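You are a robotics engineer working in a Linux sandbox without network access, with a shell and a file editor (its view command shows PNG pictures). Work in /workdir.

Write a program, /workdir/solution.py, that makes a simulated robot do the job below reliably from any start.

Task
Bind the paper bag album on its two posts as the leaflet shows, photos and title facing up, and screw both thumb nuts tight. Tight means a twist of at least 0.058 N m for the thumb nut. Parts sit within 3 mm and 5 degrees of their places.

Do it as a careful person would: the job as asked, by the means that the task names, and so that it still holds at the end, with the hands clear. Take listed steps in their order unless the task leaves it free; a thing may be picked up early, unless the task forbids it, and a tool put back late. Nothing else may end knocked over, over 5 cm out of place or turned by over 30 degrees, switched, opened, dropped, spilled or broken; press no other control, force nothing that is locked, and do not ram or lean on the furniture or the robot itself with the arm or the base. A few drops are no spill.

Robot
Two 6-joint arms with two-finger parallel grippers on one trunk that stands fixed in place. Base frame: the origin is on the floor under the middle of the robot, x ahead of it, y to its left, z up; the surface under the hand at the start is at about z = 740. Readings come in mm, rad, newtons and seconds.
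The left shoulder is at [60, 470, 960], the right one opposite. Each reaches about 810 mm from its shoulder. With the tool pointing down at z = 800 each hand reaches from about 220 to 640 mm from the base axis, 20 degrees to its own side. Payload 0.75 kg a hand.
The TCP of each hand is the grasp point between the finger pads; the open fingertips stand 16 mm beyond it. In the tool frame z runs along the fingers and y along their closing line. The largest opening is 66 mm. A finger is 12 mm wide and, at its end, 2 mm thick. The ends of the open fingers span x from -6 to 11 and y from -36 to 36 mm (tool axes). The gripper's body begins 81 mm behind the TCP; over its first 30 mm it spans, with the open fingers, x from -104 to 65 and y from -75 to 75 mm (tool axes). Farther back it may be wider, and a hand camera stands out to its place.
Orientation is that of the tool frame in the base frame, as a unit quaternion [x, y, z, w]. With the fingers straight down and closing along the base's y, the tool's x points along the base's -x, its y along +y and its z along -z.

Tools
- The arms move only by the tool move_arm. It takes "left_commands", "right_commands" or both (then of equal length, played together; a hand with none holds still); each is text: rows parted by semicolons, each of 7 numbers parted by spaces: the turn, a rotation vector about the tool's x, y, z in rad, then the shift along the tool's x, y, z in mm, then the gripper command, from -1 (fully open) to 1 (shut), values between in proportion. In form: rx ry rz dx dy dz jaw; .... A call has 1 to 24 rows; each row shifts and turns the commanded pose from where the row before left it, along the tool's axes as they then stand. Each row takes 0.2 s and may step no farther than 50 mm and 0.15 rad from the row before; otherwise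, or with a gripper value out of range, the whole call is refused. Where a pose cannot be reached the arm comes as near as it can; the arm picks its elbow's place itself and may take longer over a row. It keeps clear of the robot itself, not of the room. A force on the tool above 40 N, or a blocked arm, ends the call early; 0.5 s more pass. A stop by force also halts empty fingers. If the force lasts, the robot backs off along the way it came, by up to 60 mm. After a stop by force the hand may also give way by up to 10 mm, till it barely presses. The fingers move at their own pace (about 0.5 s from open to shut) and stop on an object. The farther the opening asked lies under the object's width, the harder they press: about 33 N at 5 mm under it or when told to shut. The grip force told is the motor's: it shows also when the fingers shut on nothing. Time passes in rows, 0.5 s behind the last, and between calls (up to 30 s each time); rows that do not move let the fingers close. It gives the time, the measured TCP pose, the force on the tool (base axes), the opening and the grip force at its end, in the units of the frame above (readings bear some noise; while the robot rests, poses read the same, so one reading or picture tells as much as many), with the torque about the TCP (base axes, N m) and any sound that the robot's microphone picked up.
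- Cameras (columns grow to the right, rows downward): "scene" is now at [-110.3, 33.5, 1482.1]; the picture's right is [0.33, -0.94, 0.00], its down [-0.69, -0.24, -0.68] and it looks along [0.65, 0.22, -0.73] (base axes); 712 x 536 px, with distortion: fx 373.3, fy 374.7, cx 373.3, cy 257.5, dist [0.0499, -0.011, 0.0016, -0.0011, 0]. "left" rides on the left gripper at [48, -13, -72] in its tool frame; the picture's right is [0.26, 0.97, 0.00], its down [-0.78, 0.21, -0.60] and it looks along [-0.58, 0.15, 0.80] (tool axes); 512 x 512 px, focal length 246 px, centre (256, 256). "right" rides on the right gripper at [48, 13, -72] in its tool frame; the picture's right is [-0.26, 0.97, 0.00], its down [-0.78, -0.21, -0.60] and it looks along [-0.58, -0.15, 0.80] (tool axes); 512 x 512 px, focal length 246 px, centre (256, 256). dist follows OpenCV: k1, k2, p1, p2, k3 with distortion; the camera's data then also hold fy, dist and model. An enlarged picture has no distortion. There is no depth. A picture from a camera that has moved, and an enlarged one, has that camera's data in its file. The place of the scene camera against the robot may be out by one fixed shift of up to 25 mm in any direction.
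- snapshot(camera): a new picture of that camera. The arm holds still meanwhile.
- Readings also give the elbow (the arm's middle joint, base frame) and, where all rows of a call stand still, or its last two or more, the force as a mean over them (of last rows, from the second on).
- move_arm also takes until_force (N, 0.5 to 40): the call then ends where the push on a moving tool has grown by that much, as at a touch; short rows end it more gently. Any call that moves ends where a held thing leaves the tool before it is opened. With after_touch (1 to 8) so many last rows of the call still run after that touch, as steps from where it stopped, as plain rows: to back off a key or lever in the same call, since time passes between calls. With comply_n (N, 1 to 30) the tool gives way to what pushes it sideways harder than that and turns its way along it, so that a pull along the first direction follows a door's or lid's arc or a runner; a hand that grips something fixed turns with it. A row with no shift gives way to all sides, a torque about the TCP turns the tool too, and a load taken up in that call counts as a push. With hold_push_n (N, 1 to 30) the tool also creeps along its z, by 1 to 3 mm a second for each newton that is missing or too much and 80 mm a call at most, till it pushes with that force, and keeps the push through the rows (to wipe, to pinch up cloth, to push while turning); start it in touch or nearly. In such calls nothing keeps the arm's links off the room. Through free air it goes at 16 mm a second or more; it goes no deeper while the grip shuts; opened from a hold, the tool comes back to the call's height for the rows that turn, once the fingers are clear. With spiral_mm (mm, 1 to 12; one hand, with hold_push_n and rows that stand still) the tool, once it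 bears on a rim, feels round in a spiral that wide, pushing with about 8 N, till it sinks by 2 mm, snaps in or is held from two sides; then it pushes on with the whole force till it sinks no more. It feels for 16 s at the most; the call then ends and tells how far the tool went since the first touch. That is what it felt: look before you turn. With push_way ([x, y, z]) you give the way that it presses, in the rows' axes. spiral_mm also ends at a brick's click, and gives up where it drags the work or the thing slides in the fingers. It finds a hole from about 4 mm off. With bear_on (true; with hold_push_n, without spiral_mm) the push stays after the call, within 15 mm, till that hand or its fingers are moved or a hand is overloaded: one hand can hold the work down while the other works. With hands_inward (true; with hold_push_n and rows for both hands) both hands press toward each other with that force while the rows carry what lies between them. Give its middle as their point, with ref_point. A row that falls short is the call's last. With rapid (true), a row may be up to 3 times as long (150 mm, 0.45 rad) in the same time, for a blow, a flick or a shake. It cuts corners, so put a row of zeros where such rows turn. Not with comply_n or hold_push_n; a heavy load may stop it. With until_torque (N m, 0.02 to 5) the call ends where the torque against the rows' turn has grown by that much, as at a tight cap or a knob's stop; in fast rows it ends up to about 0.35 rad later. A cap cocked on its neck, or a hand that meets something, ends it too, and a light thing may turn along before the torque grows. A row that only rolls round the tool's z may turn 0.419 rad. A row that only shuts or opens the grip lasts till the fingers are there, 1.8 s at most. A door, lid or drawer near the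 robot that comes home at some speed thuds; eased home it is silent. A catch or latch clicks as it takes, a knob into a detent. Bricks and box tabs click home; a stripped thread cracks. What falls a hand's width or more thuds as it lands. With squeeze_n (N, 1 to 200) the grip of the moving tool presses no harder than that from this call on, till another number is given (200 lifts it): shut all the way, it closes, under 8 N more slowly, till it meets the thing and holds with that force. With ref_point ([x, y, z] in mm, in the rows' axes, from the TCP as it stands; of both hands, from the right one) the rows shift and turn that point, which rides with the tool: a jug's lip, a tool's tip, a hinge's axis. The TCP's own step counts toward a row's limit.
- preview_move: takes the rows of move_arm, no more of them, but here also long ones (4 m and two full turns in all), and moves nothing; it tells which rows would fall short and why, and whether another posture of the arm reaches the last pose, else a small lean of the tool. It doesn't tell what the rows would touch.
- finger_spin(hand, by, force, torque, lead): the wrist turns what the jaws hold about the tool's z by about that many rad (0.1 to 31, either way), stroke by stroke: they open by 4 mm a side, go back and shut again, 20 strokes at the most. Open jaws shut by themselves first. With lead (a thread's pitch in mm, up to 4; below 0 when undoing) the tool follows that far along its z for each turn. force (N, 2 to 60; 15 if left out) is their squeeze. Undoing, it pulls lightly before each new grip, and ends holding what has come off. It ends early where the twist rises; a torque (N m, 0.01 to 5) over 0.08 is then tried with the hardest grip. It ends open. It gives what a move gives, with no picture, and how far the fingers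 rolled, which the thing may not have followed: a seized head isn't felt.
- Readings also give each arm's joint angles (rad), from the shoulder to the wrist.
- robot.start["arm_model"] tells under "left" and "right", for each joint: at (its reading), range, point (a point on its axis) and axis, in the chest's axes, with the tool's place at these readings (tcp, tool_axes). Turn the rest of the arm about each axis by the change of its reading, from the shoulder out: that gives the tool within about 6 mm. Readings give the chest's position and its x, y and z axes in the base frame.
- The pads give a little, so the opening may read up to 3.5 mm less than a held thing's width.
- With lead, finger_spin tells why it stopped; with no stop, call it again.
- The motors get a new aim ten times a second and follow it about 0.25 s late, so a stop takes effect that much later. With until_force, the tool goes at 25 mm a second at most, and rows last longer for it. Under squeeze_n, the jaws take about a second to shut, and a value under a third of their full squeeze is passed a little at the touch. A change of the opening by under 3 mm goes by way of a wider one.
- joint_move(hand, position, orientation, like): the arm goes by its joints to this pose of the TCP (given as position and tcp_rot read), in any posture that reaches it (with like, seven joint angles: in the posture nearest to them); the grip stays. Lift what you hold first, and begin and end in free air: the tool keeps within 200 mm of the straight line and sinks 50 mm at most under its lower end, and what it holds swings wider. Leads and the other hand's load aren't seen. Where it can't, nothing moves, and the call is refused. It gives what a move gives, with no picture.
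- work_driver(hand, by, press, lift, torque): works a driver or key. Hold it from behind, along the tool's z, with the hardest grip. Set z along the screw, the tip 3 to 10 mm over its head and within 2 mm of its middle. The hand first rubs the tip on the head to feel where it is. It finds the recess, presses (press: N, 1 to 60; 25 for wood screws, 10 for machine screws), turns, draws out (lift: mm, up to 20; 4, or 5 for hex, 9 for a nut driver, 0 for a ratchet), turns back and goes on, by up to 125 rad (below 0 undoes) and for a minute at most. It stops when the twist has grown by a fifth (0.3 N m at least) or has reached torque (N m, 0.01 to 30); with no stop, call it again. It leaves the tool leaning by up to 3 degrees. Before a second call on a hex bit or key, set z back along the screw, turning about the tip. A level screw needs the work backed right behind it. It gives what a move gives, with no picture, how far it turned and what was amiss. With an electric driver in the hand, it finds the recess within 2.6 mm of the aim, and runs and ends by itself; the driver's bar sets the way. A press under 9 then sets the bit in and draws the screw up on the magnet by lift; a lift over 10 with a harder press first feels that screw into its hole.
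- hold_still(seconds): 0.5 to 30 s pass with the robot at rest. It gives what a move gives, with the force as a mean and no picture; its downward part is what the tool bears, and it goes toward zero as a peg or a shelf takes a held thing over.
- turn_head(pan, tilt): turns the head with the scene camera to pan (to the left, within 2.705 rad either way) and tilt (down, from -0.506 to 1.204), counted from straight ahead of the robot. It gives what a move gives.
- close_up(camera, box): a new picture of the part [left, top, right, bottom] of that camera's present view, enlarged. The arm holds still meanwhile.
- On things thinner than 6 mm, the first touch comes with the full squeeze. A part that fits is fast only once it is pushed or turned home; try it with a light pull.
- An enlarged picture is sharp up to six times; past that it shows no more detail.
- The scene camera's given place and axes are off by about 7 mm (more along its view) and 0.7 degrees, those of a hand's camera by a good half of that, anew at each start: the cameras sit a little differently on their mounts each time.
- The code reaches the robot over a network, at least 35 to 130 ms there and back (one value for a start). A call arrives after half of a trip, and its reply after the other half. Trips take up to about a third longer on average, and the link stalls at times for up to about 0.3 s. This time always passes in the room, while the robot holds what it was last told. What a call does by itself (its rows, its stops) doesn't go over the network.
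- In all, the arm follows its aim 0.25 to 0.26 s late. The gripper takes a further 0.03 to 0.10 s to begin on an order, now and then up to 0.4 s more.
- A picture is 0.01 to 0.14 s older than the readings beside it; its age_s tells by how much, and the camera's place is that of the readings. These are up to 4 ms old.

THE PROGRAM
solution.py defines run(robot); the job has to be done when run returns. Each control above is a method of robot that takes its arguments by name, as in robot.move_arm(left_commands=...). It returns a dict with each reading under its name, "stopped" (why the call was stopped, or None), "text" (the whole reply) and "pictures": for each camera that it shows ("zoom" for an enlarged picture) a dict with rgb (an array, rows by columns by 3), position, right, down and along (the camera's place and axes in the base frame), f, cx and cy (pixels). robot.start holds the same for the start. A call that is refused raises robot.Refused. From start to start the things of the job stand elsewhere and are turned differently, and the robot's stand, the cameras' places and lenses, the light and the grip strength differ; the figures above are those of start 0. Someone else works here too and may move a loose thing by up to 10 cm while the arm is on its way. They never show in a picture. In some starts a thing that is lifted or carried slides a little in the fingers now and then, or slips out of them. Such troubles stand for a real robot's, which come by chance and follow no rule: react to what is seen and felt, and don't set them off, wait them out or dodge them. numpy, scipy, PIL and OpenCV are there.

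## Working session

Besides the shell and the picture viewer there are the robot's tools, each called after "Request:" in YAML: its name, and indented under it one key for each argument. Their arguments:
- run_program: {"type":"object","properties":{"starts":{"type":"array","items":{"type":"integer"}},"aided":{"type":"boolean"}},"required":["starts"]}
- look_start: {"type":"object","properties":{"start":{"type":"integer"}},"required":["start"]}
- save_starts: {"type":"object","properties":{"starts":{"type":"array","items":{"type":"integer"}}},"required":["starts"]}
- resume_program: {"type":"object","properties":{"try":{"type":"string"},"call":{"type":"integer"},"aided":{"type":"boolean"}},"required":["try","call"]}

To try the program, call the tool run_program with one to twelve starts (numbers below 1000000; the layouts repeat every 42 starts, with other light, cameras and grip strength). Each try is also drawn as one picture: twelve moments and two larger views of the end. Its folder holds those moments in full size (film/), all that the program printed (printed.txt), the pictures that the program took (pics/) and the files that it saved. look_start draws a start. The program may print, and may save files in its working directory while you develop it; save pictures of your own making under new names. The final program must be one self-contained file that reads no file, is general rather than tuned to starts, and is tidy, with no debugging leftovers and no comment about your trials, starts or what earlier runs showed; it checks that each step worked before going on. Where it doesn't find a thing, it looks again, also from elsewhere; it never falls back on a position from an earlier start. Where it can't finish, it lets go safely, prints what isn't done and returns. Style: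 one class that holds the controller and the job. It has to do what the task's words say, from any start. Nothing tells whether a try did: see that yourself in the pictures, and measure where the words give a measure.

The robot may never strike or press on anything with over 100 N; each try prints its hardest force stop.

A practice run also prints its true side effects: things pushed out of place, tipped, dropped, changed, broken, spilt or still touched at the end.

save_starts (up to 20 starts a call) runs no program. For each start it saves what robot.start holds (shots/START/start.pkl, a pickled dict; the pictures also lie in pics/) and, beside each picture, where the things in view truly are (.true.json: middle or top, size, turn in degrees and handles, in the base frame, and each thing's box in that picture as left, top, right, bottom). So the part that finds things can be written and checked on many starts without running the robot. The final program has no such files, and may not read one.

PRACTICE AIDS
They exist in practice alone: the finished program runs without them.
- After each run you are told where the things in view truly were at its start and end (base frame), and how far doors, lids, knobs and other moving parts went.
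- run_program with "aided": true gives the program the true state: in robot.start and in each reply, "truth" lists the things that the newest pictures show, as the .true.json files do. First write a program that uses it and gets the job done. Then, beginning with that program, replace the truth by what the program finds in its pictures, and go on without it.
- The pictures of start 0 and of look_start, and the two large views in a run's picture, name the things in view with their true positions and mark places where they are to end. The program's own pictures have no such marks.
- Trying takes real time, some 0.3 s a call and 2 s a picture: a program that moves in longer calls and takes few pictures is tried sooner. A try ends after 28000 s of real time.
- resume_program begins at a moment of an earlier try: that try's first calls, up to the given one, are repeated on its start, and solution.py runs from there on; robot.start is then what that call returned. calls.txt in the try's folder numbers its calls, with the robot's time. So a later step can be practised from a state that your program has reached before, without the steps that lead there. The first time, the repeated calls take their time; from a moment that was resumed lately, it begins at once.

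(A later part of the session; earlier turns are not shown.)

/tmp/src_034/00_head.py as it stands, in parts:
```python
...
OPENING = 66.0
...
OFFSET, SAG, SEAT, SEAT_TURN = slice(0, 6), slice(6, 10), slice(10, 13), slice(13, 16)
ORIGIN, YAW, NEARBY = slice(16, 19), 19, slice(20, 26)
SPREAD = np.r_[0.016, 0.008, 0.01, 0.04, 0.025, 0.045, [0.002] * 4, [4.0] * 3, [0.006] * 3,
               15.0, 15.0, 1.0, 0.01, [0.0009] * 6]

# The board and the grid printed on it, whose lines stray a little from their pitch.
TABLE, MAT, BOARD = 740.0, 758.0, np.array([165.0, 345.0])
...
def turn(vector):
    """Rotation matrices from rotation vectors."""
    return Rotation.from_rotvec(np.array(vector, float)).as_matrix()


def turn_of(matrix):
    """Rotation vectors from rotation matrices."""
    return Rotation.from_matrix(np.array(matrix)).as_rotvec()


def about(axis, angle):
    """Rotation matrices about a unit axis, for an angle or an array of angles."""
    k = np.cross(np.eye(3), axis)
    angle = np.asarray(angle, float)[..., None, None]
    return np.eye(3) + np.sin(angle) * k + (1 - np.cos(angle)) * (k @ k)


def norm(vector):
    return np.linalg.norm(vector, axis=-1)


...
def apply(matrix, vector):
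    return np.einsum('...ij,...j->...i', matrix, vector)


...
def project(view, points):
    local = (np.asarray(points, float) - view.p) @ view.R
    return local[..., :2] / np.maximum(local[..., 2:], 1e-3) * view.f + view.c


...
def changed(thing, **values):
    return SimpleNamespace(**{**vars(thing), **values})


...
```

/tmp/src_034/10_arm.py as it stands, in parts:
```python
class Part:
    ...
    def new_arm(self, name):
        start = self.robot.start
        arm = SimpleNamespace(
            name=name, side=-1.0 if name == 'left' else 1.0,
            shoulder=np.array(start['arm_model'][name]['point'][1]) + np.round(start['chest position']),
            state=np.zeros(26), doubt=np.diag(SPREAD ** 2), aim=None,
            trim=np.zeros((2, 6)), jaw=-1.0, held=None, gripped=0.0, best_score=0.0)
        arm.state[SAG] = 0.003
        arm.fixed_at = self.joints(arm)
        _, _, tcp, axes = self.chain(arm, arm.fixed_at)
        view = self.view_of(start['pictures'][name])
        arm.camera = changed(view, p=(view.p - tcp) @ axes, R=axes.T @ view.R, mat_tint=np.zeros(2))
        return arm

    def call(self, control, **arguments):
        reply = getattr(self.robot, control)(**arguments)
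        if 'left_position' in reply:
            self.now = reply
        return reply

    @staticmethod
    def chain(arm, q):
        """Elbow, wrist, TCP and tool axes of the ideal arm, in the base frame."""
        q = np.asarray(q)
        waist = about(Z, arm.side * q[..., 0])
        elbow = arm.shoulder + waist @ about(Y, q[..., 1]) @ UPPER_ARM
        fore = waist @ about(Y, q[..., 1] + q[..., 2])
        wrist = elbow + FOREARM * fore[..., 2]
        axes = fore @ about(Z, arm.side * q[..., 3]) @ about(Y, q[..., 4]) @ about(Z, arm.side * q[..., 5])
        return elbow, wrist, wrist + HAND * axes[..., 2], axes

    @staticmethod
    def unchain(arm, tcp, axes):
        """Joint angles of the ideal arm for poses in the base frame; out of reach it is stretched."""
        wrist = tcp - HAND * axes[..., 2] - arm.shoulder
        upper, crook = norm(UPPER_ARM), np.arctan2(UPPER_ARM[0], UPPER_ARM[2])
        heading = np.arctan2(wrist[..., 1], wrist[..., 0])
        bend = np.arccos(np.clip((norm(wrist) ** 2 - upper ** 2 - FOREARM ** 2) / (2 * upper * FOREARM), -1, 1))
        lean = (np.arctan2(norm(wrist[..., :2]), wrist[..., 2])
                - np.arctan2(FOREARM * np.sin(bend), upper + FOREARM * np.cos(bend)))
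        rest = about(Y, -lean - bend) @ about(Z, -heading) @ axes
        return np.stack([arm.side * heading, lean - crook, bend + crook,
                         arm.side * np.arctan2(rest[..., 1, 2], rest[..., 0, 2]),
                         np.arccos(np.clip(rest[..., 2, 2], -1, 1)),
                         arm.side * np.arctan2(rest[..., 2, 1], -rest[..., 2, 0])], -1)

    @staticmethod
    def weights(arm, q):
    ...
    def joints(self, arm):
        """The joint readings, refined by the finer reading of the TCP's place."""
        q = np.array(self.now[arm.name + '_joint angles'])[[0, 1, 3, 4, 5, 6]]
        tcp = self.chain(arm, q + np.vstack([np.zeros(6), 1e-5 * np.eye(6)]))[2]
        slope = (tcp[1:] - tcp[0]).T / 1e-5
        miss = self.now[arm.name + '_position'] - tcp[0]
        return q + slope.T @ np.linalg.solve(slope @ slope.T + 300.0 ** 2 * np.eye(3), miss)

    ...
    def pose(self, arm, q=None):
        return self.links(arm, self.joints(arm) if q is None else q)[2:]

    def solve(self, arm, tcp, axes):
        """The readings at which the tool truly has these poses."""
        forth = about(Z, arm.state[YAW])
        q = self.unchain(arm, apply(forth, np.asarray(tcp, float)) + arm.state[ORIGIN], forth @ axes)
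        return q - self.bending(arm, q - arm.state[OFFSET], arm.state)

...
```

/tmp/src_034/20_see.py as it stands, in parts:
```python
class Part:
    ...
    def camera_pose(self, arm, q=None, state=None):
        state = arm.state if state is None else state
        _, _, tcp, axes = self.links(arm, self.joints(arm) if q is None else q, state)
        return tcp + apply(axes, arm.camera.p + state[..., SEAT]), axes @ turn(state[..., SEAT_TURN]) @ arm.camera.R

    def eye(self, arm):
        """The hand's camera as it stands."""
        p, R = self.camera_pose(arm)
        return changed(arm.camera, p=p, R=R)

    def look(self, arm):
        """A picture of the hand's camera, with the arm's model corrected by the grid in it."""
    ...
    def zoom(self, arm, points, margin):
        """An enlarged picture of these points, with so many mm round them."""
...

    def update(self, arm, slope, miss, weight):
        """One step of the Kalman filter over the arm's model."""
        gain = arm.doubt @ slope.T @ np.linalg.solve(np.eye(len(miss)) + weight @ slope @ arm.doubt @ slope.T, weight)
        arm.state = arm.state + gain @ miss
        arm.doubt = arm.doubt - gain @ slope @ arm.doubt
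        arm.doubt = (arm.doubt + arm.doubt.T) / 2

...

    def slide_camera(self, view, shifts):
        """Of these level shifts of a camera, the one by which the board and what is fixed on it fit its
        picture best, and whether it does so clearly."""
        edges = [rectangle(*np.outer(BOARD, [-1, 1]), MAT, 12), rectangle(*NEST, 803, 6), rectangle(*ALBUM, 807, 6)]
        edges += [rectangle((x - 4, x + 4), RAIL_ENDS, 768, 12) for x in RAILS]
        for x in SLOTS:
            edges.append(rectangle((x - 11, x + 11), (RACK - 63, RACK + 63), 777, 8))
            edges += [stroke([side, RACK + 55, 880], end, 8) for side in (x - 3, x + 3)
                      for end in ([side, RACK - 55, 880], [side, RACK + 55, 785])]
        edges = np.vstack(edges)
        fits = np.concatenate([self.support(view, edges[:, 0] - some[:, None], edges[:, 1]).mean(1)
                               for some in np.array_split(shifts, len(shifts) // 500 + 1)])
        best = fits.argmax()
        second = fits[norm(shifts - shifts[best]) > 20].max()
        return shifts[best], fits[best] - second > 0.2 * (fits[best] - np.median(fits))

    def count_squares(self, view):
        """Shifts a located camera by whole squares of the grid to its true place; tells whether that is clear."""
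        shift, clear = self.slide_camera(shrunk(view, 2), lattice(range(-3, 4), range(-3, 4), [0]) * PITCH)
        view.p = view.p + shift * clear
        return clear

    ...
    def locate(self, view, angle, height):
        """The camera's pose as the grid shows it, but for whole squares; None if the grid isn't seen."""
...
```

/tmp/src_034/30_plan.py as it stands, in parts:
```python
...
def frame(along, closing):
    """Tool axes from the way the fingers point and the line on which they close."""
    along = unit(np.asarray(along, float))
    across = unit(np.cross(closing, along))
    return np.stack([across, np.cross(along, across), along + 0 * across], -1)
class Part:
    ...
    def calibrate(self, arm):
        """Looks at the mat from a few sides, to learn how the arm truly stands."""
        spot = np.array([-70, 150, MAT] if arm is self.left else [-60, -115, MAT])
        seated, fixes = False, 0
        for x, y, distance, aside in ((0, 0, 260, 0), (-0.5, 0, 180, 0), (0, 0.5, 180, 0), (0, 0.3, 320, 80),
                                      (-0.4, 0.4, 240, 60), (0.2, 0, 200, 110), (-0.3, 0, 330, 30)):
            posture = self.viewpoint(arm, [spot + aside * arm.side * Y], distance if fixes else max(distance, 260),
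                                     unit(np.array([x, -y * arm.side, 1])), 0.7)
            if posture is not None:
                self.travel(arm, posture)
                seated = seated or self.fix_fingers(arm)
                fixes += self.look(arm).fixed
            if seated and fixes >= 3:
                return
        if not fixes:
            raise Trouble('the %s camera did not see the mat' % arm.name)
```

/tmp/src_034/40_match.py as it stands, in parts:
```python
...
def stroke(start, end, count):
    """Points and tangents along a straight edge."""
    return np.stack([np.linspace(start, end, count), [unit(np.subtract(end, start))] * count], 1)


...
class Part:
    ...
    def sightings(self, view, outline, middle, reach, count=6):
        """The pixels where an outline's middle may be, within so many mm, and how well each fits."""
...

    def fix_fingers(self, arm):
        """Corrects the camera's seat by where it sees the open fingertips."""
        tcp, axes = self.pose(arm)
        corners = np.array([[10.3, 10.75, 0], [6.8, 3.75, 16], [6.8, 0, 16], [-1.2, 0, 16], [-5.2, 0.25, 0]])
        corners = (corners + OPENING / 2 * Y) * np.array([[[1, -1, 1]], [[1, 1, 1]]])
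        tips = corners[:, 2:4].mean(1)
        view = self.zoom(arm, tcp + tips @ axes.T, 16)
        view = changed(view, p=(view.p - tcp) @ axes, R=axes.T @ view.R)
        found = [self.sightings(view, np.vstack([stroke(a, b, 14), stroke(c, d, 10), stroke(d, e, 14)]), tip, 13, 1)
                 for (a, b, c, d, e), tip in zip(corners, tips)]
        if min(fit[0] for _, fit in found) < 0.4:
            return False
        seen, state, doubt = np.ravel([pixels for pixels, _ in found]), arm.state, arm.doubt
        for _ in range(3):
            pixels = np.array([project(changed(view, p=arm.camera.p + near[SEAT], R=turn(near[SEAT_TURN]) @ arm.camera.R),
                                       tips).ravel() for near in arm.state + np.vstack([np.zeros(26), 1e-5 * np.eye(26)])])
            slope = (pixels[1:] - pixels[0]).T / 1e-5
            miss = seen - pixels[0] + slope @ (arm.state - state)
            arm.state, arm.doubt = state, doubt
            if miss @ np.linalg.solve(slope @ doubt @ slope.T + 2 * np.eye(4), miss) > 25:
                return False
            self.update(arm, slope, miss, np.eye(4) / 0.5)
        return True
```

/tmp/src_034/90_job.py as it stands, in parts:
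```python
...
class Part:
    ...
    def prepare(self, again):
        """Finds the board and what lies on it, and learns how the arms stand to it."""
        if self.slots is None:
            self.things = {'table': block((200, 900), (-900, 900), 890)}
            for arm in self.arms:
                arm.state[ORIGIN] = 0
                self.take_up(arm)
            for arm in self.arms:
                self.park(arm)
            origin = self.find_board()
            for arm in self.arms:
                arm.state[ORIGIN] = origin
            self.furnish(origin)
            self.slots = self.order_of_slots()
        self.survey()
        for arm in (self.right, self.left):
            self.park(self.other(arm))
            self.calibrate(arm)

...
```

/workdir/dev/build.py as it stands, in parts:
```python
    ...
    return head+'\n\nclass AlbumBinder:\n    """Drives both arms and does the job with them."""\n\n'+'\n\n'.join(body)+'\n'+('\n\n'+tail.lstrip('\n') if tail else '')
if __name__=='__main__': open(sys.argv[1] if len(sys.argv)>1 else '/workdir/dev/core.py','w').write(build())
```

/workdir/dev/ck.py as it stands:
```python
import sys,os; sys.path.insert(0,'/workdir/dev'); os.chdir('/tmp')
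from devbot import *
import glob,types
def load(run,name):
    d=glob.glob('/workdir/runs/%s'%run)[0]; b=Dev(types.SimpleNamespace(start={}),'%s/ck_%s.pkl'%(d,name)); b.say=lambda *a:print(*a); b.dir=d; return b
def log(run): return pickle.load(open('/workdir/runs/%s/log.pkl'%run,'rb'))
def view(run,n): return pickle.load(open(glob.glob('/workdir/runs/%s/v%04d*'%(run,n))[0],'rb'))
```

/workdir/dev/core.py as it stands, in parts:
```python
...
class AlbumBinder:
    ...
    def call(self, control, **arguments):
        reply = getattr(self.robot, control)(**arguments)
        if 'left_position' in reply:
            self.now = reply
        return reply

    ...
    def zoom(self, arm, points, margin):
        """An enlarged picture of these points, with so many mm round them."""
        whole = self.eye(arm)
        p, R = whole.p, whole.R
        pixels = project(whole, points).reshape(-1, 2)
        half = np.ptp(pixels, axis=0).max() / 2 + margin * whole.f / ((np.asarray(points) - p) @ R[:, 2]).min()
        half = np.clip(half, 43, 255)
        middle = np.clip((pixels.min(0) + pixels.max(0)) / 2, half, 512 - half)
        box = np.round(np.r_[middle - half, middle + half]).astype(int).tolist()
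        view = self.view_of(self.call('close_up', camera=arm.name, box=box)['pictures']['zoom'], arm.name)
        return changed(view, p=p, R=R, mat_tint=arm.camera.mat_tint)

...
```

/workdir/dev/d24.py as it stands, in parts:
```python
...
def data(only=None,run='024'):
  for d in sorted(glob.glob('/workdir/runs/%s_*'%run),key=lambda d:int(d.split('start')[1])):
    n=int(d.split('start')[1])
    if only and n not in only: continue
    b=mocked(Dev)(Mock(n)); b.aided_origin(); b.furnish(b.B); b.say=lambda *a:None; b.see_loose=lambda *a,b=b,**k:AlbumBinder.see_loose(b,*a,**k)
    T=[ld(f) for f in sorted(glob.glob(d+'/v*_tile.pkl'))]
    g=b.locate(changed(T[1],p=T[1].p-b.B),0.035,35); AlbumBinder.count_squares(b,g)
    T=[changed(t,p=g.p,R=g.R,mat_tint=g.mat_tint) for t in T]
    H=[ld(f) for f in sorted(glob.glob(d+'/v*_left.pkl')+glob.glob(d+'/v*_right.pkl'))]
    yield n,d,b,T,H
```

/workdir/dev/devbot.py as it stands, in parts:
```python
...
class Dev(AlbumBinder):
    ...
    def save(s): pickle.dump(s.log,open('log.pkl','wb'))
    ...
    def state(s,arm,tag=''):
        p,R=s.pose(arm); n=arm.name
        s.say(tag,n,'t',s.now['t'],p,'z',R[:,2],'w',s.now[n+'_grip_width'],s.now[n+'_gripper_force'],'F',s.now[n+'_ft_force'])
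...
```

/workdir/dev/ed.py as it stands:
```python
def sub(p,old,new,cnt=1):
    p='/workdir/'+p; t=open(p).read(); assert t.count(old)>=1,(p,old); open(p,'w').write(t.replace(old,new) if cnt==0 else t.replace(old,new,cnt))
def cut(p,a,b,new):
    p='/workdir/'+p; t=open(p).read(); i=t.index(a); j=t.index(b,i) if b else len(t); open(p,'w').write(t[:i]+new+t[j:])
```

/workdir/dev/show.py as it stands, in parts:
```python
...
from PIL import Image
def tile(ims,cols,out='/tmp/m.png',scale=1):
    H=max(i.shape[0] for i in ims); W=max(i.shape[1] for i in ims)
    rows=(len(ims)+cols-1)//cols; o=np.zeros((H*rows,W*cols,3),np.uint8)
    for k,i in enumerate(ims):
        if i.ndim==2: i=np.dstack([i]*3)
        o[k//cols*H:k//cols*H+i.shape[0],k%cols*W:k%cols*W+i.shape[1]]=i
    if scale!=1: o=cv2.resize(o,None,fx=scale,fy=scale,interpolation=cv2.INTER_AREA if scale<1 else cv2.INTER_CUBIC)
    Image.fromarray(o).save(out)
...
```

```bash
cd /workdir; cat > /tmp/e1.py <<'EOF'
import sys; sys.path.insert(0,'/workdir/dev')
from ed import *
sub('src/00_head.py','''    return Rotation.from_rotvec(np.array(vector, float)).as_matrix()''','''    vector = np.array(vector, float)
    return Rotation.from_rotvec(vector.reshape(-1, 3)).as_matrix().reshape(*vector.shape, 3)''')
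sub('src/00_head.py','''    return Rotation.from_matrix(np.array(matrix)).as_rotvec()''','''    matrix = np.array(matrix)
    return Rotation.from_matrix(matrix.reshape(-1, 3, 3)).as_rotvec().reshape(matrix.shape[:-1])''')
sub('src/00_head.py','''15.0, 15.0, 1.0, 0.01, [0.0009] * 6]
''','''15.0, 15.0, 1.0, 0.01, [0.0009] * 6]
NUDGES = np.vstack([np.zeros(26), np.diag(SPREAD) * 1e-3])
''')
sub('src/10_arm.py','''            state=np.zeros(26), doubt=np.diag(SPREAD ** 2), aim=None,
            trim=np.zeros((2, 6)), jaw=-1.0, held=None, gripped=0.0, best_score=0.0)
        arm.state[SAG] = 0.003
        arm.fixed_at = self.joints(arm)
        _, _, tcp, axes = self.chain(arm, arm.fixed_at)
''','''            state=np.zeros(26), usual=np.zeros(26), doubt=np.eye(26), misfit=0.0, looks=[], tips=None,
            aim=None, rows=0, trim=np.zeros((2, 6)), jaw=-1.0, held=None, gripped=0.0, best_score=0.0)
        arm.state[SAG] = arm.usual[SAG] = 0.003
        _, _, tcp, axes = self.chain(arm, self.joints(arm))
''')
cut('src/20_see.py','    def update(self, arm','    def slide_camera','''    def fit_arm(self, arm):
        """Fits the arm's model to its looks at the grid and at its own fingertips; the last look counts most."""
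        q, p, R, noises = [np.array([vars(look)[key] for look in arm.looks]) for key in ('q', 'p', 'R', 'noise')]
        for _ in range(7):
            states = np.repeat((arm.state + NUDGES)[:, None], len(q), 1)
            states[:, :-1, NEARBY] -= arm.state[NEARBY]
            places, frames = self.camera_pose(arm, q, states)
            misses = np.concatenate([p - places, turn_of(R @ frames.swapaxes(-1, -2))], -1)
            slope, noise = (misses[0] - misses[1:]).transpose(1, 2, 0) / 1e-3, noises.copy()
            noise[:-1] += slope[:-1, :, NEARBY] @ slope[:-1, :, NEARBY].swapaxes(-1, -2)
            slope[:-1, :, NEARBY] = 0
            whiten = np.linalg.inv(np.linalg.cholesky(noise))
            miss, slope = apply(whiten, misses[0]), whiten @ slope
            trust = np.r_[(1 + norm(miss[:-1]) ** 2 / 20) ** -0.5, 1]
            miss = np.r_[(arm.usual - arm.state) / SPREAD, (miss * trust[:, None]).ravel()]
            slope = np.vstack([np.eye(26), *slope * trust[:, None, None]])
            if arm.tips is not None:
                misses = np.array([arm.tips - self.fingertips(arm, state) for state in arm.state + NUDGES]) / 1.2
                miss, slope = np.r_[miss, misses[0].ravel()], np.vstack([slope, (misses[0] - misses[1:]).reshape(26, -1).T / 1e-3])
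            arm.doubt = np.linalg.inv(slope.T @ slope)
            arm.state = arm.state + SPREAD * (arm.doubt @ slope.T @ miss)
        arm.misfit = miss @ miss - 20 * np.log(trust ** 2).sum() - 20 * (1 - trust ** 2).sum()

    def fix_arm(self, arm, view):
        """Corrects the arm's model by where the grid shows its camera to be."""
        q, doubt = self.joints(arm), arm.doubt.copy()
        doubt[NEARBY, NEARBY] += np.eye(6)
        places, frames = self.camera_pose(arm, q, arm.state + NUDGES)
        slope = np.hstack([places[1:] - places[0], turn_of(frames[1:] @ frames[0].T)]).T / 1e-3
        spread = np.sqrt(np.diag(slope @ doubt @ slope.T))
        found = self.locate(view, min(3 * spread[3:].max() + 0.005, 0.14), min(3 * spread[2] + 1, 25))
        if found is None or spread[:2].max() > 3.5 and not self.count_squares(found) and spread[:2].max() > 5:
            return False
        noise = np.linalg.inv(found.weight + 1e-6 * np.eye(6)) * 2 + np.diag([0.15 ** 2] * 3 + [0.0006 ** 2] * 3)
        before, looks = vars(arm).copy(), arm.looks.copy()
        if len(looks) > 15:
            del looks[np.argmin([norm(look.q - q) for look in looks])]
        for _ in range(1 + (found.score > 30 and found.share > 0.75)):
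            arm.looks = looks + [SimpleNamespace(q=q, p=found.p, R=found.R, noise=noise)]
            self.fit_arm(arm)
            self.surprise = arm.misfit - before['misfit']
            if self.surprise < 60:
                if found.score > arm.best_score:
                    arm.camera.mat_tint, arm.best_score = found.mat_tint, found.score
                return True
            # A clear look that fits none of the others shows that the board has been shifted.
            vars(arm).update(before)
            swing = about(Z, turn_of(found.R @ view.R.T)[2])
            looks = [changed(look, p=np.r_[found.p[:2], view.p[2]] + swing @ (look.p - view.p), R=swing @ look.R) for look in looks]
        return False

''')
cut('src/40_match.py','    def fix_fingers',None,'''    @staticmethod
    def fingertips(arm, state):
        """The pixels at which the hand's camera has the open fingertips."""
        camera = changed(arm.camera, p=arm.camera.p + state[SEAT], R=turn(state[SEAT_TURN]) @ arm.camera.R)
        return project(camera, FINGERTIPS[:, 2:4].mean(1))

    def see_fingers(self, arm):
        """Notes where the hand's camera truly sees them."""
        (tcp, axes), tips = self.pose(arm), FINGERTIPS[:, 2:4].mean(1)
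        view = self.zoom(arm, tcp + tips @ axes.T, 16)
        view = changed(view, p=(view.p - tcp) @ axes, R=axes.T @ view.R)
        found = [self.sightings(view, np.vstack([stroke(a, b, 14), stroke(c, d, 10), stroke(d, e, 14)]), tip, 13, 1)
                 for (a, b, c, d, e), tip in zip(FINGERTIPS, tips)]
        if min(fit.sum() for _, fit in found) > 0.4:
            seen = (np.vstack([pixels for pixels, _ in found]) - view.c) / view.f * arm.camera.f + arm.camera.c
            pixels = np.array([self.fingertips(arm, state).ravel() for state in arm.usual + NUDGES])
            slope, miss = (pixels[1:] - pixels[0]).T / 1e-3, seen.ravel() - pixels[0]
            if miss @ np.linalg.solve(slope @ slope.T + np.eye(4), miss) < 25:
                arm.tips = seen
''')
sub('src/40_match.py','''#FUNC
''','''# The corners of the open fingers' ends, in the tool's frame.
FINGERTIPS = (np.array([[10.3, 10.75, 0], [6.8, 3.75, 16], [6.8, 0, 16], [-1.2, 0, 16], [-5.2, 0.25, 0]])
              + OPENING / 2 * Y) * np.array([[[1, -1, 1]], [[1, 1, 1]]])
#FUNC
''')
sub('src/30_plan.py','''        seated, fixes = False, 0
''','''        fixes = 0
''')
sub('src/30_plan.py','''                seated = seated or self.fix_fingers(arm)
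                fixes += self.look(arm).fixed
            if seated and fixes >= 3:''','''                if arm.tips is None:
                    self.see_fingers(arm)
                fixes += self.look(arm).fixed
            if arm.tips is not None and fixes >= 3:''')
sub('src/90_job.py','''                arm.state[ORIGIN] = origin
''','''                arm.state[ORIGIN] = arm.usual[ORIGIN] = origin
''')
EOF
python3 /tmp/e1.py; python3 dev/build.py; grep -n "look\|squares" runs/034_start104/out.txt | head -40; ls -la /tmp/looks*.pkl
```

```text
2:7   squares True [0. 0. 0.]
4:14   squares True [0. 0. 0.]
5:14 look right True 4.6 [-4.34 -2.12  6.07]
6:16 look right True 5.6 [-0.73 -0.25 -0.57]
7:18 look right True 19.9 [ 0.92 -1.77  0.65]
8:22   squares True [0. 0. 0.]
9:22 look left True 9.5 [ 6.57 -3.56 14.  ]
10:25 look left True 54.5 [ 1.27  3.   -2.69]
11:27 look left True 31.4 [ 1.08  1.44 -0.32]
15:33 look left True 28.4 [ 0.54 -0.28  1.91]
17:36 look left False 139.5 [-0.55 -1.24 -0.03]
21:39 look left False 75.3 [-0.07 -0.12  0.01]
24:42 look left True 58.0 [ 2.49 -0.08  2.49]
28:46 look right True 15.5 [-0.36  0.38  0.42]
31:53 look left True 12.5 [ 0.   -0.23  0.09]
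43:73 look right True 5.6 [ 1.37 -0.38  1.07]
44:77 look left False 234.4 [-0.54  0.98 -1.68]
45:81 look right True 3.7 [-0.46 -0.05 -0.5 ]
46:84 look left False 72.3 [-0.  0. -0.]
47:86 look left False 111.8 [-0.  0. -0.]
48:89 look right True 2.8 [0.02 0.64 0.16]
49:91 look right False -1.0 [-0.07 -0.17 -0.04]
50:93 look right False -1.0 [-0.02 -0.05 -0.01]
51:96 look left True 25.5 [-1.46  0.62 -0.45]
52:99 look right True 10.2 [ 0.38 -0.28  0.5 ]
55:103 look left False 123.4 [0.96 0.03 0.4 ]
64:118 look right True 7.5 [ 0.18 -0.23 -0.14]
65:122 look left False 177.8 [0.08 0.06 0.11]
66:125 look right True 3.7 [-0.16  0.23 -0.17]
67:128 look left False 94.4 [0. 0. 0.]
68:130 look left False -1.0 [0. 0. 0.]
69:133 look right True 5.0 [0.03 0.56 0.16]
70:135 look right False -1.0 [-0.19 -0.12 -0.07]
71:137 look right False -1.0 [-0.07 -0.05 -0.01]
72:140 look left True 33.4 [2.71 1.43 0.3 ]
73:143 look right True 2.7 [-0.05 -0.08  0.34]
76:147 look left False 109.1 [-0.72 -0.7  -0.04]
81:156 look left False 305.1 [-0.62 -0.51 -0.11]
95:182 look left False 119.4 [-0.01 -0.01 -0.  ]
98:185 look left False 132.8 [-0. -0. -0.]
-rw-r--r-- 1 agent agent 252888 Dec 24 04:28 /tmp/looks0.pkl
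-rw-r--r-- 1 agent agent 219445 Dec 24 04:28 /tmp/looks1.pkl
```

```bash
cd /workdir; cat > /tmp/t13.py <<'EOF'
import sys,re; sys.path.insert(0,'/workdir/dev')
from ck import *
import time
for d in sorted(glob.glob('/workdir/runs/034*'))[int(sys.argv[1])::2]:
    run=d.split('/')[-1]; b=load(run,'prepare'); L=log(run); b.say=lambda *a:None
    for side in ('left','right'):
        arm=getattr(b,side); old=arm.state.copy()
        arm.usual=np.zeros(26); arm.usual[SAG]=.003
        arm.usual[ORIGIN]=[r for r in L if r[1]=='close_up'][4][4][0][1][ORIGIN]
        arm.state=arm.usual.copy(); arm.doubt=np.eye(26); arm.misfit=0; arm.looks=[]; arm.tips=None
        files=sorted(glob.glob(d+'/v*_%s.pkl'%side))[:26]; out=[]; tf=[]
        for f in files:
            n=int(f.split('/')[-1][1:5]); b.now=L[n-1][3] if 'left_position' in L[n-1][3] else [r[3] for r in L[:n] if 'left_position' in r[3]][-1]
            z=glob.glob(d+'/v%04d_%sz.pkl'%(n-1,side))
            if z and arm.tips is None and n<32:
                zv=pickle.load(open(z[0],'rb'))
                b.zoom=lambda arm,*a:changed(zv,p=b.camera_pose(arm)[0],R=b.camera_pose(arm)[1],edges=None)
                b.see_fingers(arm); tf.append('%.2f'%b.lastfit.sum()+('+' if arm.tips is not None else '-'))
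            v=pickle.load(open(f,'rb')); v.p,v.R=b.camera_pose(arm); v.edges=None; b.surprise=-1; p0=b.pose(arm)[0]
            ok=b.fix_arm(arm,v); out.append('%s%.0f/%.1f'%('' if ok else 'X',b.surprise,norm(b.pose(arm)[0]-p0)))
        print(run[9:],side[0],tf,' '.join(out)); print('     x',((arm.state-arm.usual)/SPREAD)[:20].round(1), 'tips',(arm.tips-b.fingertips(arm,arm.state)).ravel().round(1) if arm.tips is not None else None,flush=True)
EOF
(python3 /tmp/t13.py 0 > /tmp/o0.txt 2>&1 &  python3 /tmp/t13.py 1 > /tmp/o1.txt 2>&1; wait); cat /tmp/o0.txt /tmp/o1.txt | sed 's/  */ /g'
```

```text
104 l ['0.51-', '0.53+'] 9/15.9 36/7.3 13/1.5 14/2.1 52/4.7 7/0.9 9/1.5 4/0.3 40/4.3 1/1.6 13/1.5 0/1.7 12/0.9 10/2.6 7/0.9 X-1/0.0 3/1.9 1/1.6 7/2.9 2/0.7 -5/0.2 -4/0.5 -3/0.4 -2/0.3 -0/0.4 4/0.8
 x [-1.4 -0.4 -0.3 2.6 0.1 0.7 -0.5 -1.3 -2. -2.4 -0.4 1.6 1.1 -0.7 -0.1 0. 0. -0.1 0.9 -0.9] tips [ 1.1 -2.4 -10.4 -8. ]
104 r ['0.41+'] 9/7.6 4/0.5 12/1.4 14/0.5 1/2.0 2/0.4 1/0.4 X-1/0.0 X-1/0.0 7/0.9 7/0.5 2/0.2 3/0.4 X-1/0.0 X-1/0.0 3/0.5
 x [-0.9 -0.7 0.1 1.6 -0.9 -1.2 -0.4 -0.5 -1.7 -1.3 -1.4 0.2 0.3 1.8 0.9 1. 0.4 0.7 0.8 0.5] tips [ 0.2 0. -0. -3.4]
124 l ['0.45+'] 7/10.6 3/1.6 2/0.7 5/1.6 5/0.7 0/0.3 4/0.8 5/1.8 X-1/0.0 X-1/0.0 4/1.3 5/1.8 2/1.3 6/0.3 2/0.3 11/0.9 2/1.6 2/1.3 -2/0.2 0/0.4 0/1.0 10/0.6 -10/0.9 1/0.6 -1/0.9
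 x [ 0.3 -0.2 -0.1 -0.4 1. 0.4 -1.1 -0.7 -0.3 -0.4 -0.3 -1.3 -1.6 0.1 0. -0.3 0.5 -0.1 -0.5 0.1] tips [ 0.5 -1.5 -0.1 -0.6]
124 r ['0.60+'] 12/17.8 11/1.7 7/1.2 3/1.1 12/2.2 6/0.2 4/0.4 3/0.2 5/0.7 5/2.0 17/0.6 9/0.6 8/0.5 6/0.4 X-1/0.0 10/0.9 7/0.2 15/0.6 8/1.3 -8/1.3 8/0.5 12/1.5
 x [ 0.6 0. -0.2 -1. 0.8 -0.1 -0.3 0.7 -2.1 -1.4 -1. 0.4 0.4 0. 0.3 1.5 0.6 -0.3 0.2 -0.1] tips [ 0.9 1. 0.4 -3.5]
52 l ['0.37-', '0.45+'] X-1/0.0 8/13.7 14/3.5 11/1.3 3/1.0 8/1.1 2/1.1 X-1/0.0 13/2.6 9/0.7 6/2.9 6/0.3 19/3.1 -1/1.8 3/0.8 3/0.1 15/2.1 -3/1.6 -1/0.2 0/0.1 5/0.8 -0/1.2 1/0.6 0/0.2 22/2.3 -10/2.5
 x [ 0.8 0.5 -0.8 -1.7 -0.7 -0.4 0.9 -0.7 -1.3 -0.8 -0.4 -0.4 1.4 0.1 1.5 -0.7 0.2 -0.3 -0.2 0.5] tips [ 0.1 -2.5 -1. -0.5]
52 r ['0.67+'] 6/13.1 4/4.4 2/0.5 X-1/0.0 X-1/0.0 X-1/0.0 7/2.0 1/0.5
 x [ 0.3 -0.7 0.4 -0.2 -0.5 -1. -0.3 -0.7 -0.2 -0.8 -0.7 0.1 -0.7 1.2 -1.5 0.7 -0.2 -0.7 -0.1 -0.1] tips [ 0.1 1.5 -0.2 -1.2]
56 l ['0.45+'] 4/11.7 3/1.3 1/0.4 3/0.8 3/0.8 2/0.1 2/0.5 3/0.4 1/0.6 2/0.5 2/0.4 1/0.2 3/1.2 1/0.9 2/0.5 2/0.4 -2/0.5 -0/0.1 -0/0.4 1/0.4
 x [ 0.4 0. -0.2 -0.6 -1.2 -1. -0.7 -0.7 -0.1 -0.9 0.3 -0.2 -0.8 -0. -0.8 -0.1 -0.1 0.3 -0.3 0.2] tips [-0.5 -1.2 -0.2 -0.4]
56 r ['0.49-', '0.42+'] 3/7.7 6/6.3 2/0.2 7/1.5 13/2.7 15/2.8 4/1.0 11/2.1 3/0.2 3/0.2 2/0.2 11/1.3 4/0.6 8/1.3 4/1.8 10/2.6 -2/1.4 1/1.5 4/1.9 0/0.5 -3/1.5
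 x [-0.2 -0.5 0.4 0.3 0.9 -1.1 -2.2 -1.8 1.4 -0.9 -0.1 -0.2 1.6 -0.1 0.8 0.5 -0.9 0.2 0.3 -0.1] tips [ 0.7 1.4 0.1 -0.5]
67 l ['0.44+'] 7/4.9 1/0.3 3/0.2 1/0.2 6/1.2 6/2.0 2/0.3 6/0.9 2/1.0 4/0.5 2/0.2 3/0.4 1/0.5 1/0.4 3/0.2 3/0.8 0/0.6 3/0.5 -2/0.3 -2/0.8 1/0.8 3/0.3 -3/0.4 X-1/0.0 3/0.7 -2/0.4
 x [ 0.3 -0.2 -0.2 -0.2 -1.4 -1.1 -0.9 -1. -0.1 -1.2 0.6 -0.5 -1.2 1.1 -0.4 -0.1 0.6 -0.1 -0.3 0.1] tips [-0.2 -1.1 -0.5 -0.3]
67 r ['0.58+'] 1/4.6 2/0.8 4/0.2 3/0.6 4/1.1 5/0.6 3/0.3 3/0.2 1/0.5 2/0.7 4/0.9
 x [-0.2 -0.3 0.1 0.5 -0.1 -0.6 -1.2 -1.5 -1. -1.3 0.8 -0.4 -0.2 0.3 -0.1 0.1 0. 0.1 0.5 0.1] tips [-0.1 0.3 0.2 -0.2]
87 l ['0.46+'] 3/7.5 2/1.8 4/1.1 4/1.3 X-1/0.0 2/0.7 3/0.5 3/0.5 3/1.0 26/1.6 -4/1.2 3/0.1 3/0.5 1/0.4 3/0.3 1/0.2 1/0.5 -2/0.1 1/0.4 -1/0.2 -2/0.5 1/0.4 4/0.6 -1/0.2 -1/0.7 1/0.4
 x [ 0.5 0.2 -0.3 -0.8 -1.4 0.3 -0.8 -0.6 -0.5 -1. 0.4 -0.6 0. 0.2 0.3 -0.2 0.7 -0.4 -0.3 0.3] tips [-0. -1. -0.1 -0.4]
87 r ['0.69+'] 2/11.1 2/1.5 3/0.7 1/0.4 3/0.5 3/0.2 6/0.5 1/0.9
 x [ 0. -0.4 0.3 0.1 -0.7 -0.4 -0.6 -0.6 -0.8 -1.3 0.5 0.4 -0.3 -0.7 -0.5 -0.2 0.2 -0.5 -0.2 0.2] tips [-0.2 -0.8 0.6 -0.5]
106 l ['0.47+'] X-1/0.0 8/20.4 4/2.5 5/1.7 1/0.5 X-1/0.0 5/0.7 9/1.8 1/0.4 2/0.7 11/0.9 2/1.4 1/0.6 2/0.5 5/0.4 3/0.2 7/0.4 2/0.3 -3/0.7 5/0.6 -5/0.3 -3/0.4 2/0.6 -2/0.6 7/0.7 -2/0.6
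 x [-0.3 0. -0.5 0.9 -1.3 -0.1 -0.6 -0.9 -1.7 -1.2 -0.6 -0.2 0.8 -0.1 0.1 -0.8 1.4 -1.1 0.3 -0.3] tips [-0.1 -2.1 -0.5 0.4]
106 r ['0.58+'] 8/24.3 2/2.3 5/0.8 2/0.6 2/0.5 0/0.1 1/0.1 3/1.3 1/1.0 1/0.5
 x [ 0.8 0.2 -0.7 -0.8 0.1 0.7 -0.1 -0.6 -0.7 -0.8 1.2 0.7 -1.7 -0.4 -0.9 -0. 1. -0.9 0.3 0.1] tips [ 0.1 -0.3 0.5 -0.1]
48 l ['0.56+'] 3/14.8 5/1.0 4/0.5 2/0.6 4/1.5 3/0.1 1/0.1 7/0.7 2/0.4 3/0.6 1/0.4 2/0.2 1/0.1 3/0.7 1/0.2 7/0.8 -1/0.9 -2/0.2 0/0.1 2/1.1 3/0.5 -1/0.6 -0/0.4 4/0.8 -4/0.6 1/0.4
 x [-0.6 -0.6 0.3 1.1 -0.2 0.9 -0.7 -1. -2. -1.1 0.8 -0.1 -0.2 0.3 -1.6 -0.2 -0.6 0.3 0.1 -0.3] tips [-0.5 -0.8 -0.4 -0.9]
48 r ['0.63+'] X-1/0.0 4/12.3 2/0.8 2/0.7 29/3.3 2/0.7 3/0.6 1/0.4 4/0.6 7/1.7 7/2.6
 x [ 0.3 -0.5 0.6 -0.9 0.3 -0.1 -0.1 0.1 -1.9 -0.4 -0.2 -0.3 -0.1 0.8 0.7 0.8 -0.6 0.3 -0.4 -0.5] tips [-0. 0. 0.3 -2.6]
53 l ['0.46-', '0.52-', '0.41+'] 4/15.4 6/3.2 16/2.4 1/0.7 14/0.7 6/1.5 3/0.3 2/0.9 0/0.4 8/1.0 0/0.4 13/1.0 -1/1.1 2/0.3 1/0.4 7/0.7 -3/0.4 4/0.3
 x [ 0.2 -0.5 0.5 -0.6 -1.6 0.4 -0.5 -0.8 -2.2 -1.2 -0.9 1.1 0.6 -1.1 -0.7 0.3 0. -0.4 0.5 0.2] tips [-0.2 -1.9 1.7 -2.9]
53 r ['0.62+'] 5/11.3 3/2.3 4/0.8 9/1.6 4/1.7 1/0.6
 x [-0.1 0.1 -0.6 -0.1 0.5 -1.1 -0. -0.4 -1.4 -0.5 1.2 0.5 -0.2 0.7 -0.8 -0.6 -0.5 -0.6 0. 0. ] tips [ 0. -1.4 0.7 0.1]
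61 l ['0.49+'] 10/5.9 1/0.5 1/1.1 0/0.4 2/0.4 2/1.1 3/0.2 2/0.6 2/0.8 1/0.2 1/0.3 0/0.1 0/0.3 1/0.1 1/0.1 1/0.2 -2/0.3 1/0.2
 x [ 0.1 -0.3 0.2 -0.1 0.4 -1.4 -0.6 -0.5 -1.1 -0.8 -1.6 0.4 1.8 -0.6 -0.5 0.7 0.2 -0.2 -0.3 0. ] tips [-0.6 0.9 -0.2 -0.7]
61 r ['0.68+'] 2/6.5 5/2.2 1/0.5 4/0.7 3/1.1 2/0.7 1/0.3
 x [-0.3 -0.4 0. 0.5 0.7 -0.7 -0.2 -0.6 -1.5 -1.5 0.2 -0. -0.6 0.7 1. 0.1 0.1 -0.1 0.7 0.2] tips [-0.5 -0.6 0.3 -1.2]
84 l ['0.62-', '0.60-', '0.55+'] 3/9.2 3/4.6 10/1.9 9/2.3 3/0.3 5/0.2 1/0.5 6/0.5 2/1.1 3/0.5 0/0.1 2/0.4 5/1.2 2/0.7 0/0.3 4/0.9 -1/0.9 6/0.8 -5/0.6 1/0.7 -3/0.8 1/0.4 -1/0.2 9/1.3 1/1.3 2/0.3
 x [ 0.5 0.4 -0.8 -0.6 -0.8 -0.8 -0.8 -0.7 0.5 -1.8 -1.4 -0. -0. -0.2 -0. -1.1 1.4 -0.2 0.1 0.1] tips [-0. -3. -0.4 0.7]
84 r ['0.66+'] 2/12.1 5/3.4 5/1.5 X-1/0.0 6/1.1 6/1.0 1/0.7 8/1.5
 x [-0.4 -0.2 -0.2 0.8 -0.3 0. -0.2 -0.1 -1.5 -0.3 0.4 0.5 0.6 0.5 -1.1 0.3 0.9 -0. -0.4 0.6] tips [ 0.4 -0. 0.2 -1. ]
89 l ['0.50+'] 3/10.7 5/1.2 2/0.9 4/1.0 X-1/0.0 1/0.4 0/0.3 6/1.0 2/0.9 X-1/0.0 X-1/0.0 5/0.7 2/0.1 1/0.5 2/0.8 1/0.3 2/0.3 0/0.6 2/0.9 3/0.7 -4/0.2 5/1.0 1/0.6 1/0.6 -1/0.0 -4/0.6
 x [ 0.4 -0.8 0.7 -0.4 -0.9 -0.2 -0.5 -0.6 -0.8 -1.4 -0.2 -0.4 -0.7 -0.4 1.5 -0.5 0.5 0.5 -0.5 -0. ] tips [ 0.1 -1.6 0.1 0.2]
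89 r ['0.63+'] 4/11.8 5/0.8 6/1.2 16/2.0 7/0.3 4/0.4 1/0.3 9/1.6 9/0.5 6/2.4
 x [ 0.5 -0.1 -0.1 -1.2 0.4 0.2 0. 0.4 -2.6 -0.9 0.2 0.3 1.3 0.2 -0.1 0.3 0.3 0.2 -0.2 -0.3] tips [ 0.7 -0.7 0.8 -1.4]
```

```bash
cd /workdir; cat > /tmp/t14.py <<'EOF'
import sys,re; sys.path.insert(0,'/workdir/dev')
from ck import *
ims=[]
for run,n in [('104',21),('104',24),('104',13),('84',None),('53',None),('52',None),('124',13),('87',None)]:
    d='/workdir/runs/034_start'+run
    f=sorted(glob.glob(d+'/v%04d_*z.pkl'%n if n else d+'/v*_leftz.pkl'))[0]
    v=pickle.load(open(f,'rb')); tcp,axes=v.tool
    v=changed(v,p=(v.p-tcp)@axes,R=axes.T@v.R); im=v.rgb.copy()
    for c in FINGERTIPS:
        px=project(v,c)
        cv2.polylines(im,[np.round(px).astype(np.int32)],False,(255,0,0),1)
    cv2.putText(im,run+' '+f[-14:],(5,20),0,.6,(255,255,0),1); ims.append(cv2.resize(im,(400,400),interpolation=cv2.INTER_AREA))
Image.fromarray(np.vstack([np.hstack(ims[:4]),np.hstack(ims[4:])])).save('/tmp/m.png')
EOF
python3 /tmp/t14.py
```

```text
(no output)
```

View /tmp/m.png

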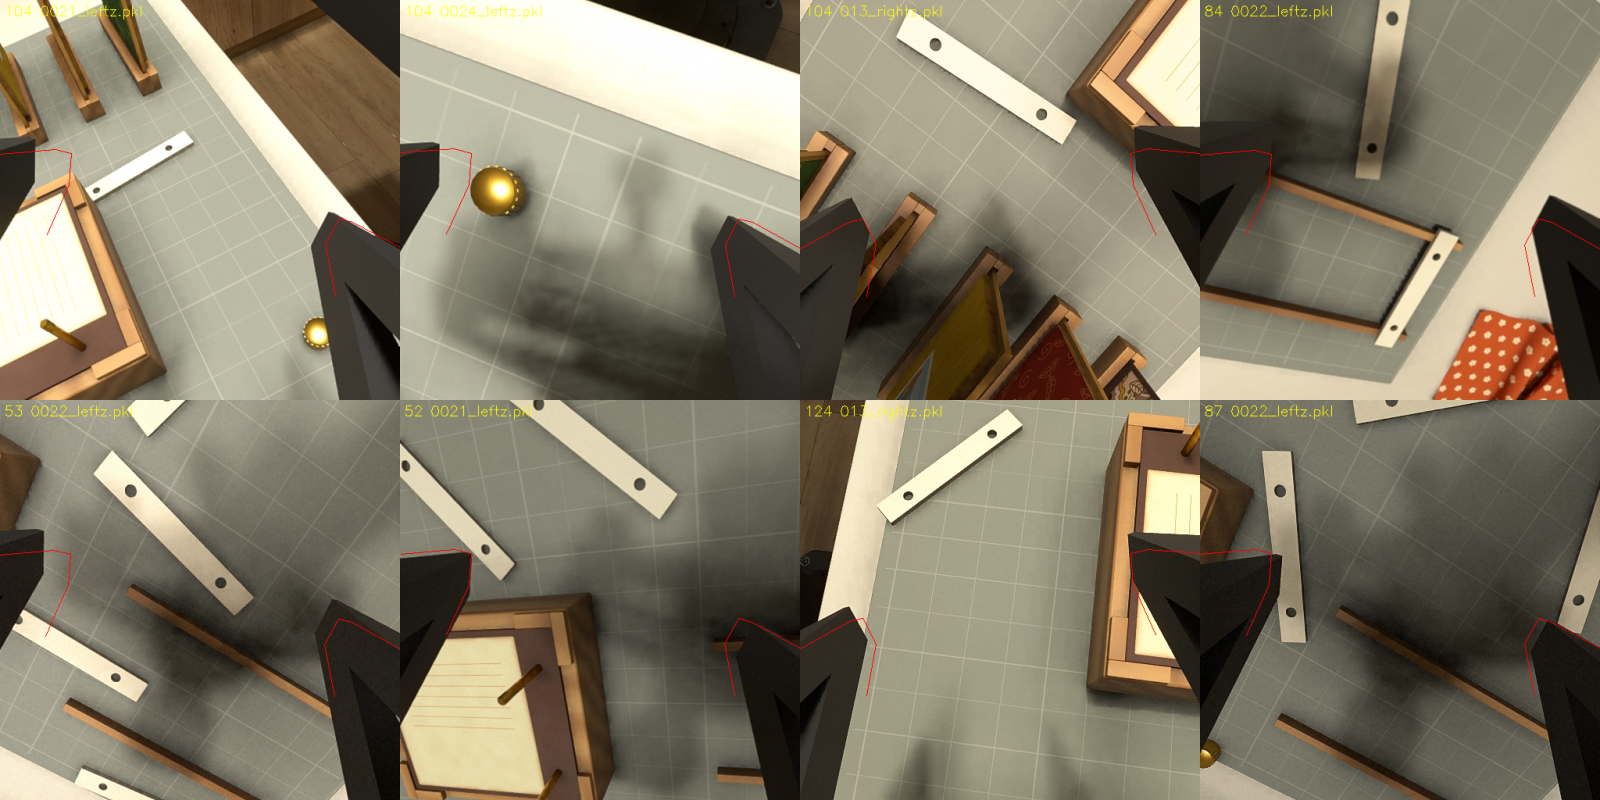

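```bash
cd /workdir; cat > /tmp/t14.py <<'EOF'
import sys,re; sys.path.insert(0,'/workdir/dev')
from ck import *
ims=[]
for run in '104 84 53 52 87 124 56 48'.split():
    d='/workdir/runs/034_start'+run
    f=sorted(glob.glob(d+'/v*_left.pkl'))[1]
    v=pickle.load(open(f,'rb')); b=load('034_start'+run,'prepare')
    print(run,b.left.camera.p,b.left.camera.R[:,2],b.left.camera.f,b.left.state[SEAT],log('034_start'+run)[22][3].get('left_grip_width'))
    im=(255*(v.rgb/255.)**.55).astype(np.uint8)
    cv2.putText(im,run,(5,20),0,.6,(255,255,0),1); ims.append(cv2.resize(im,(400,400),interpolation=cv2.INTER_AREA))
Image.fromarray(np.vstack([np.hstack(ims[:4]),np.hstack(ims[4:])])).save('/tmp/m.png')
EOF
python3 /tmp/t14.py
```

```text
104 [ 47.98 -13.29 -72.6 ] [-0.58  0.15  0.8 ] 246.2 [ 1.22 10.03 -2.63] 65.9
84 [ 48.74 -12.94 -72.33] [-0.58  0.15  0.8 ] 246.2 [-5.98 -0.43 -0.38] None
53 [ 48.84 -12.93 -72.61] [-0.58  0.15  0.8 ] 246.2 [-4.34  4.79  2.71] None
52 [ 48.38 -12.31 -72.45] [-0.58  0.15  0.8 ] 246.2 [-1.97 -1.58  5.34] 66.0
87 [ 49.06 -12.84 -72.63] [-0.58  0.15  0.8 ] 246.2 [ 1.36 -2.7  -0.03] None
124 [ 48.33 -13.16 -72.24] [-0.58  0.16  0.8 ] 246.2 [-1.11 -5.08 -6.97] 65.9
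56 [ 48.07 -12.36 -72.35] [-0.58  0.15  0.8 ] 246.2 [ 0.72 -0.73 -3.  ] None
48 [ 47.89 -12.74 -72.26] [-0.58  0.15  0.8 ] 246.2 [ 2.74 -0.03 -1.05] 65.9
```

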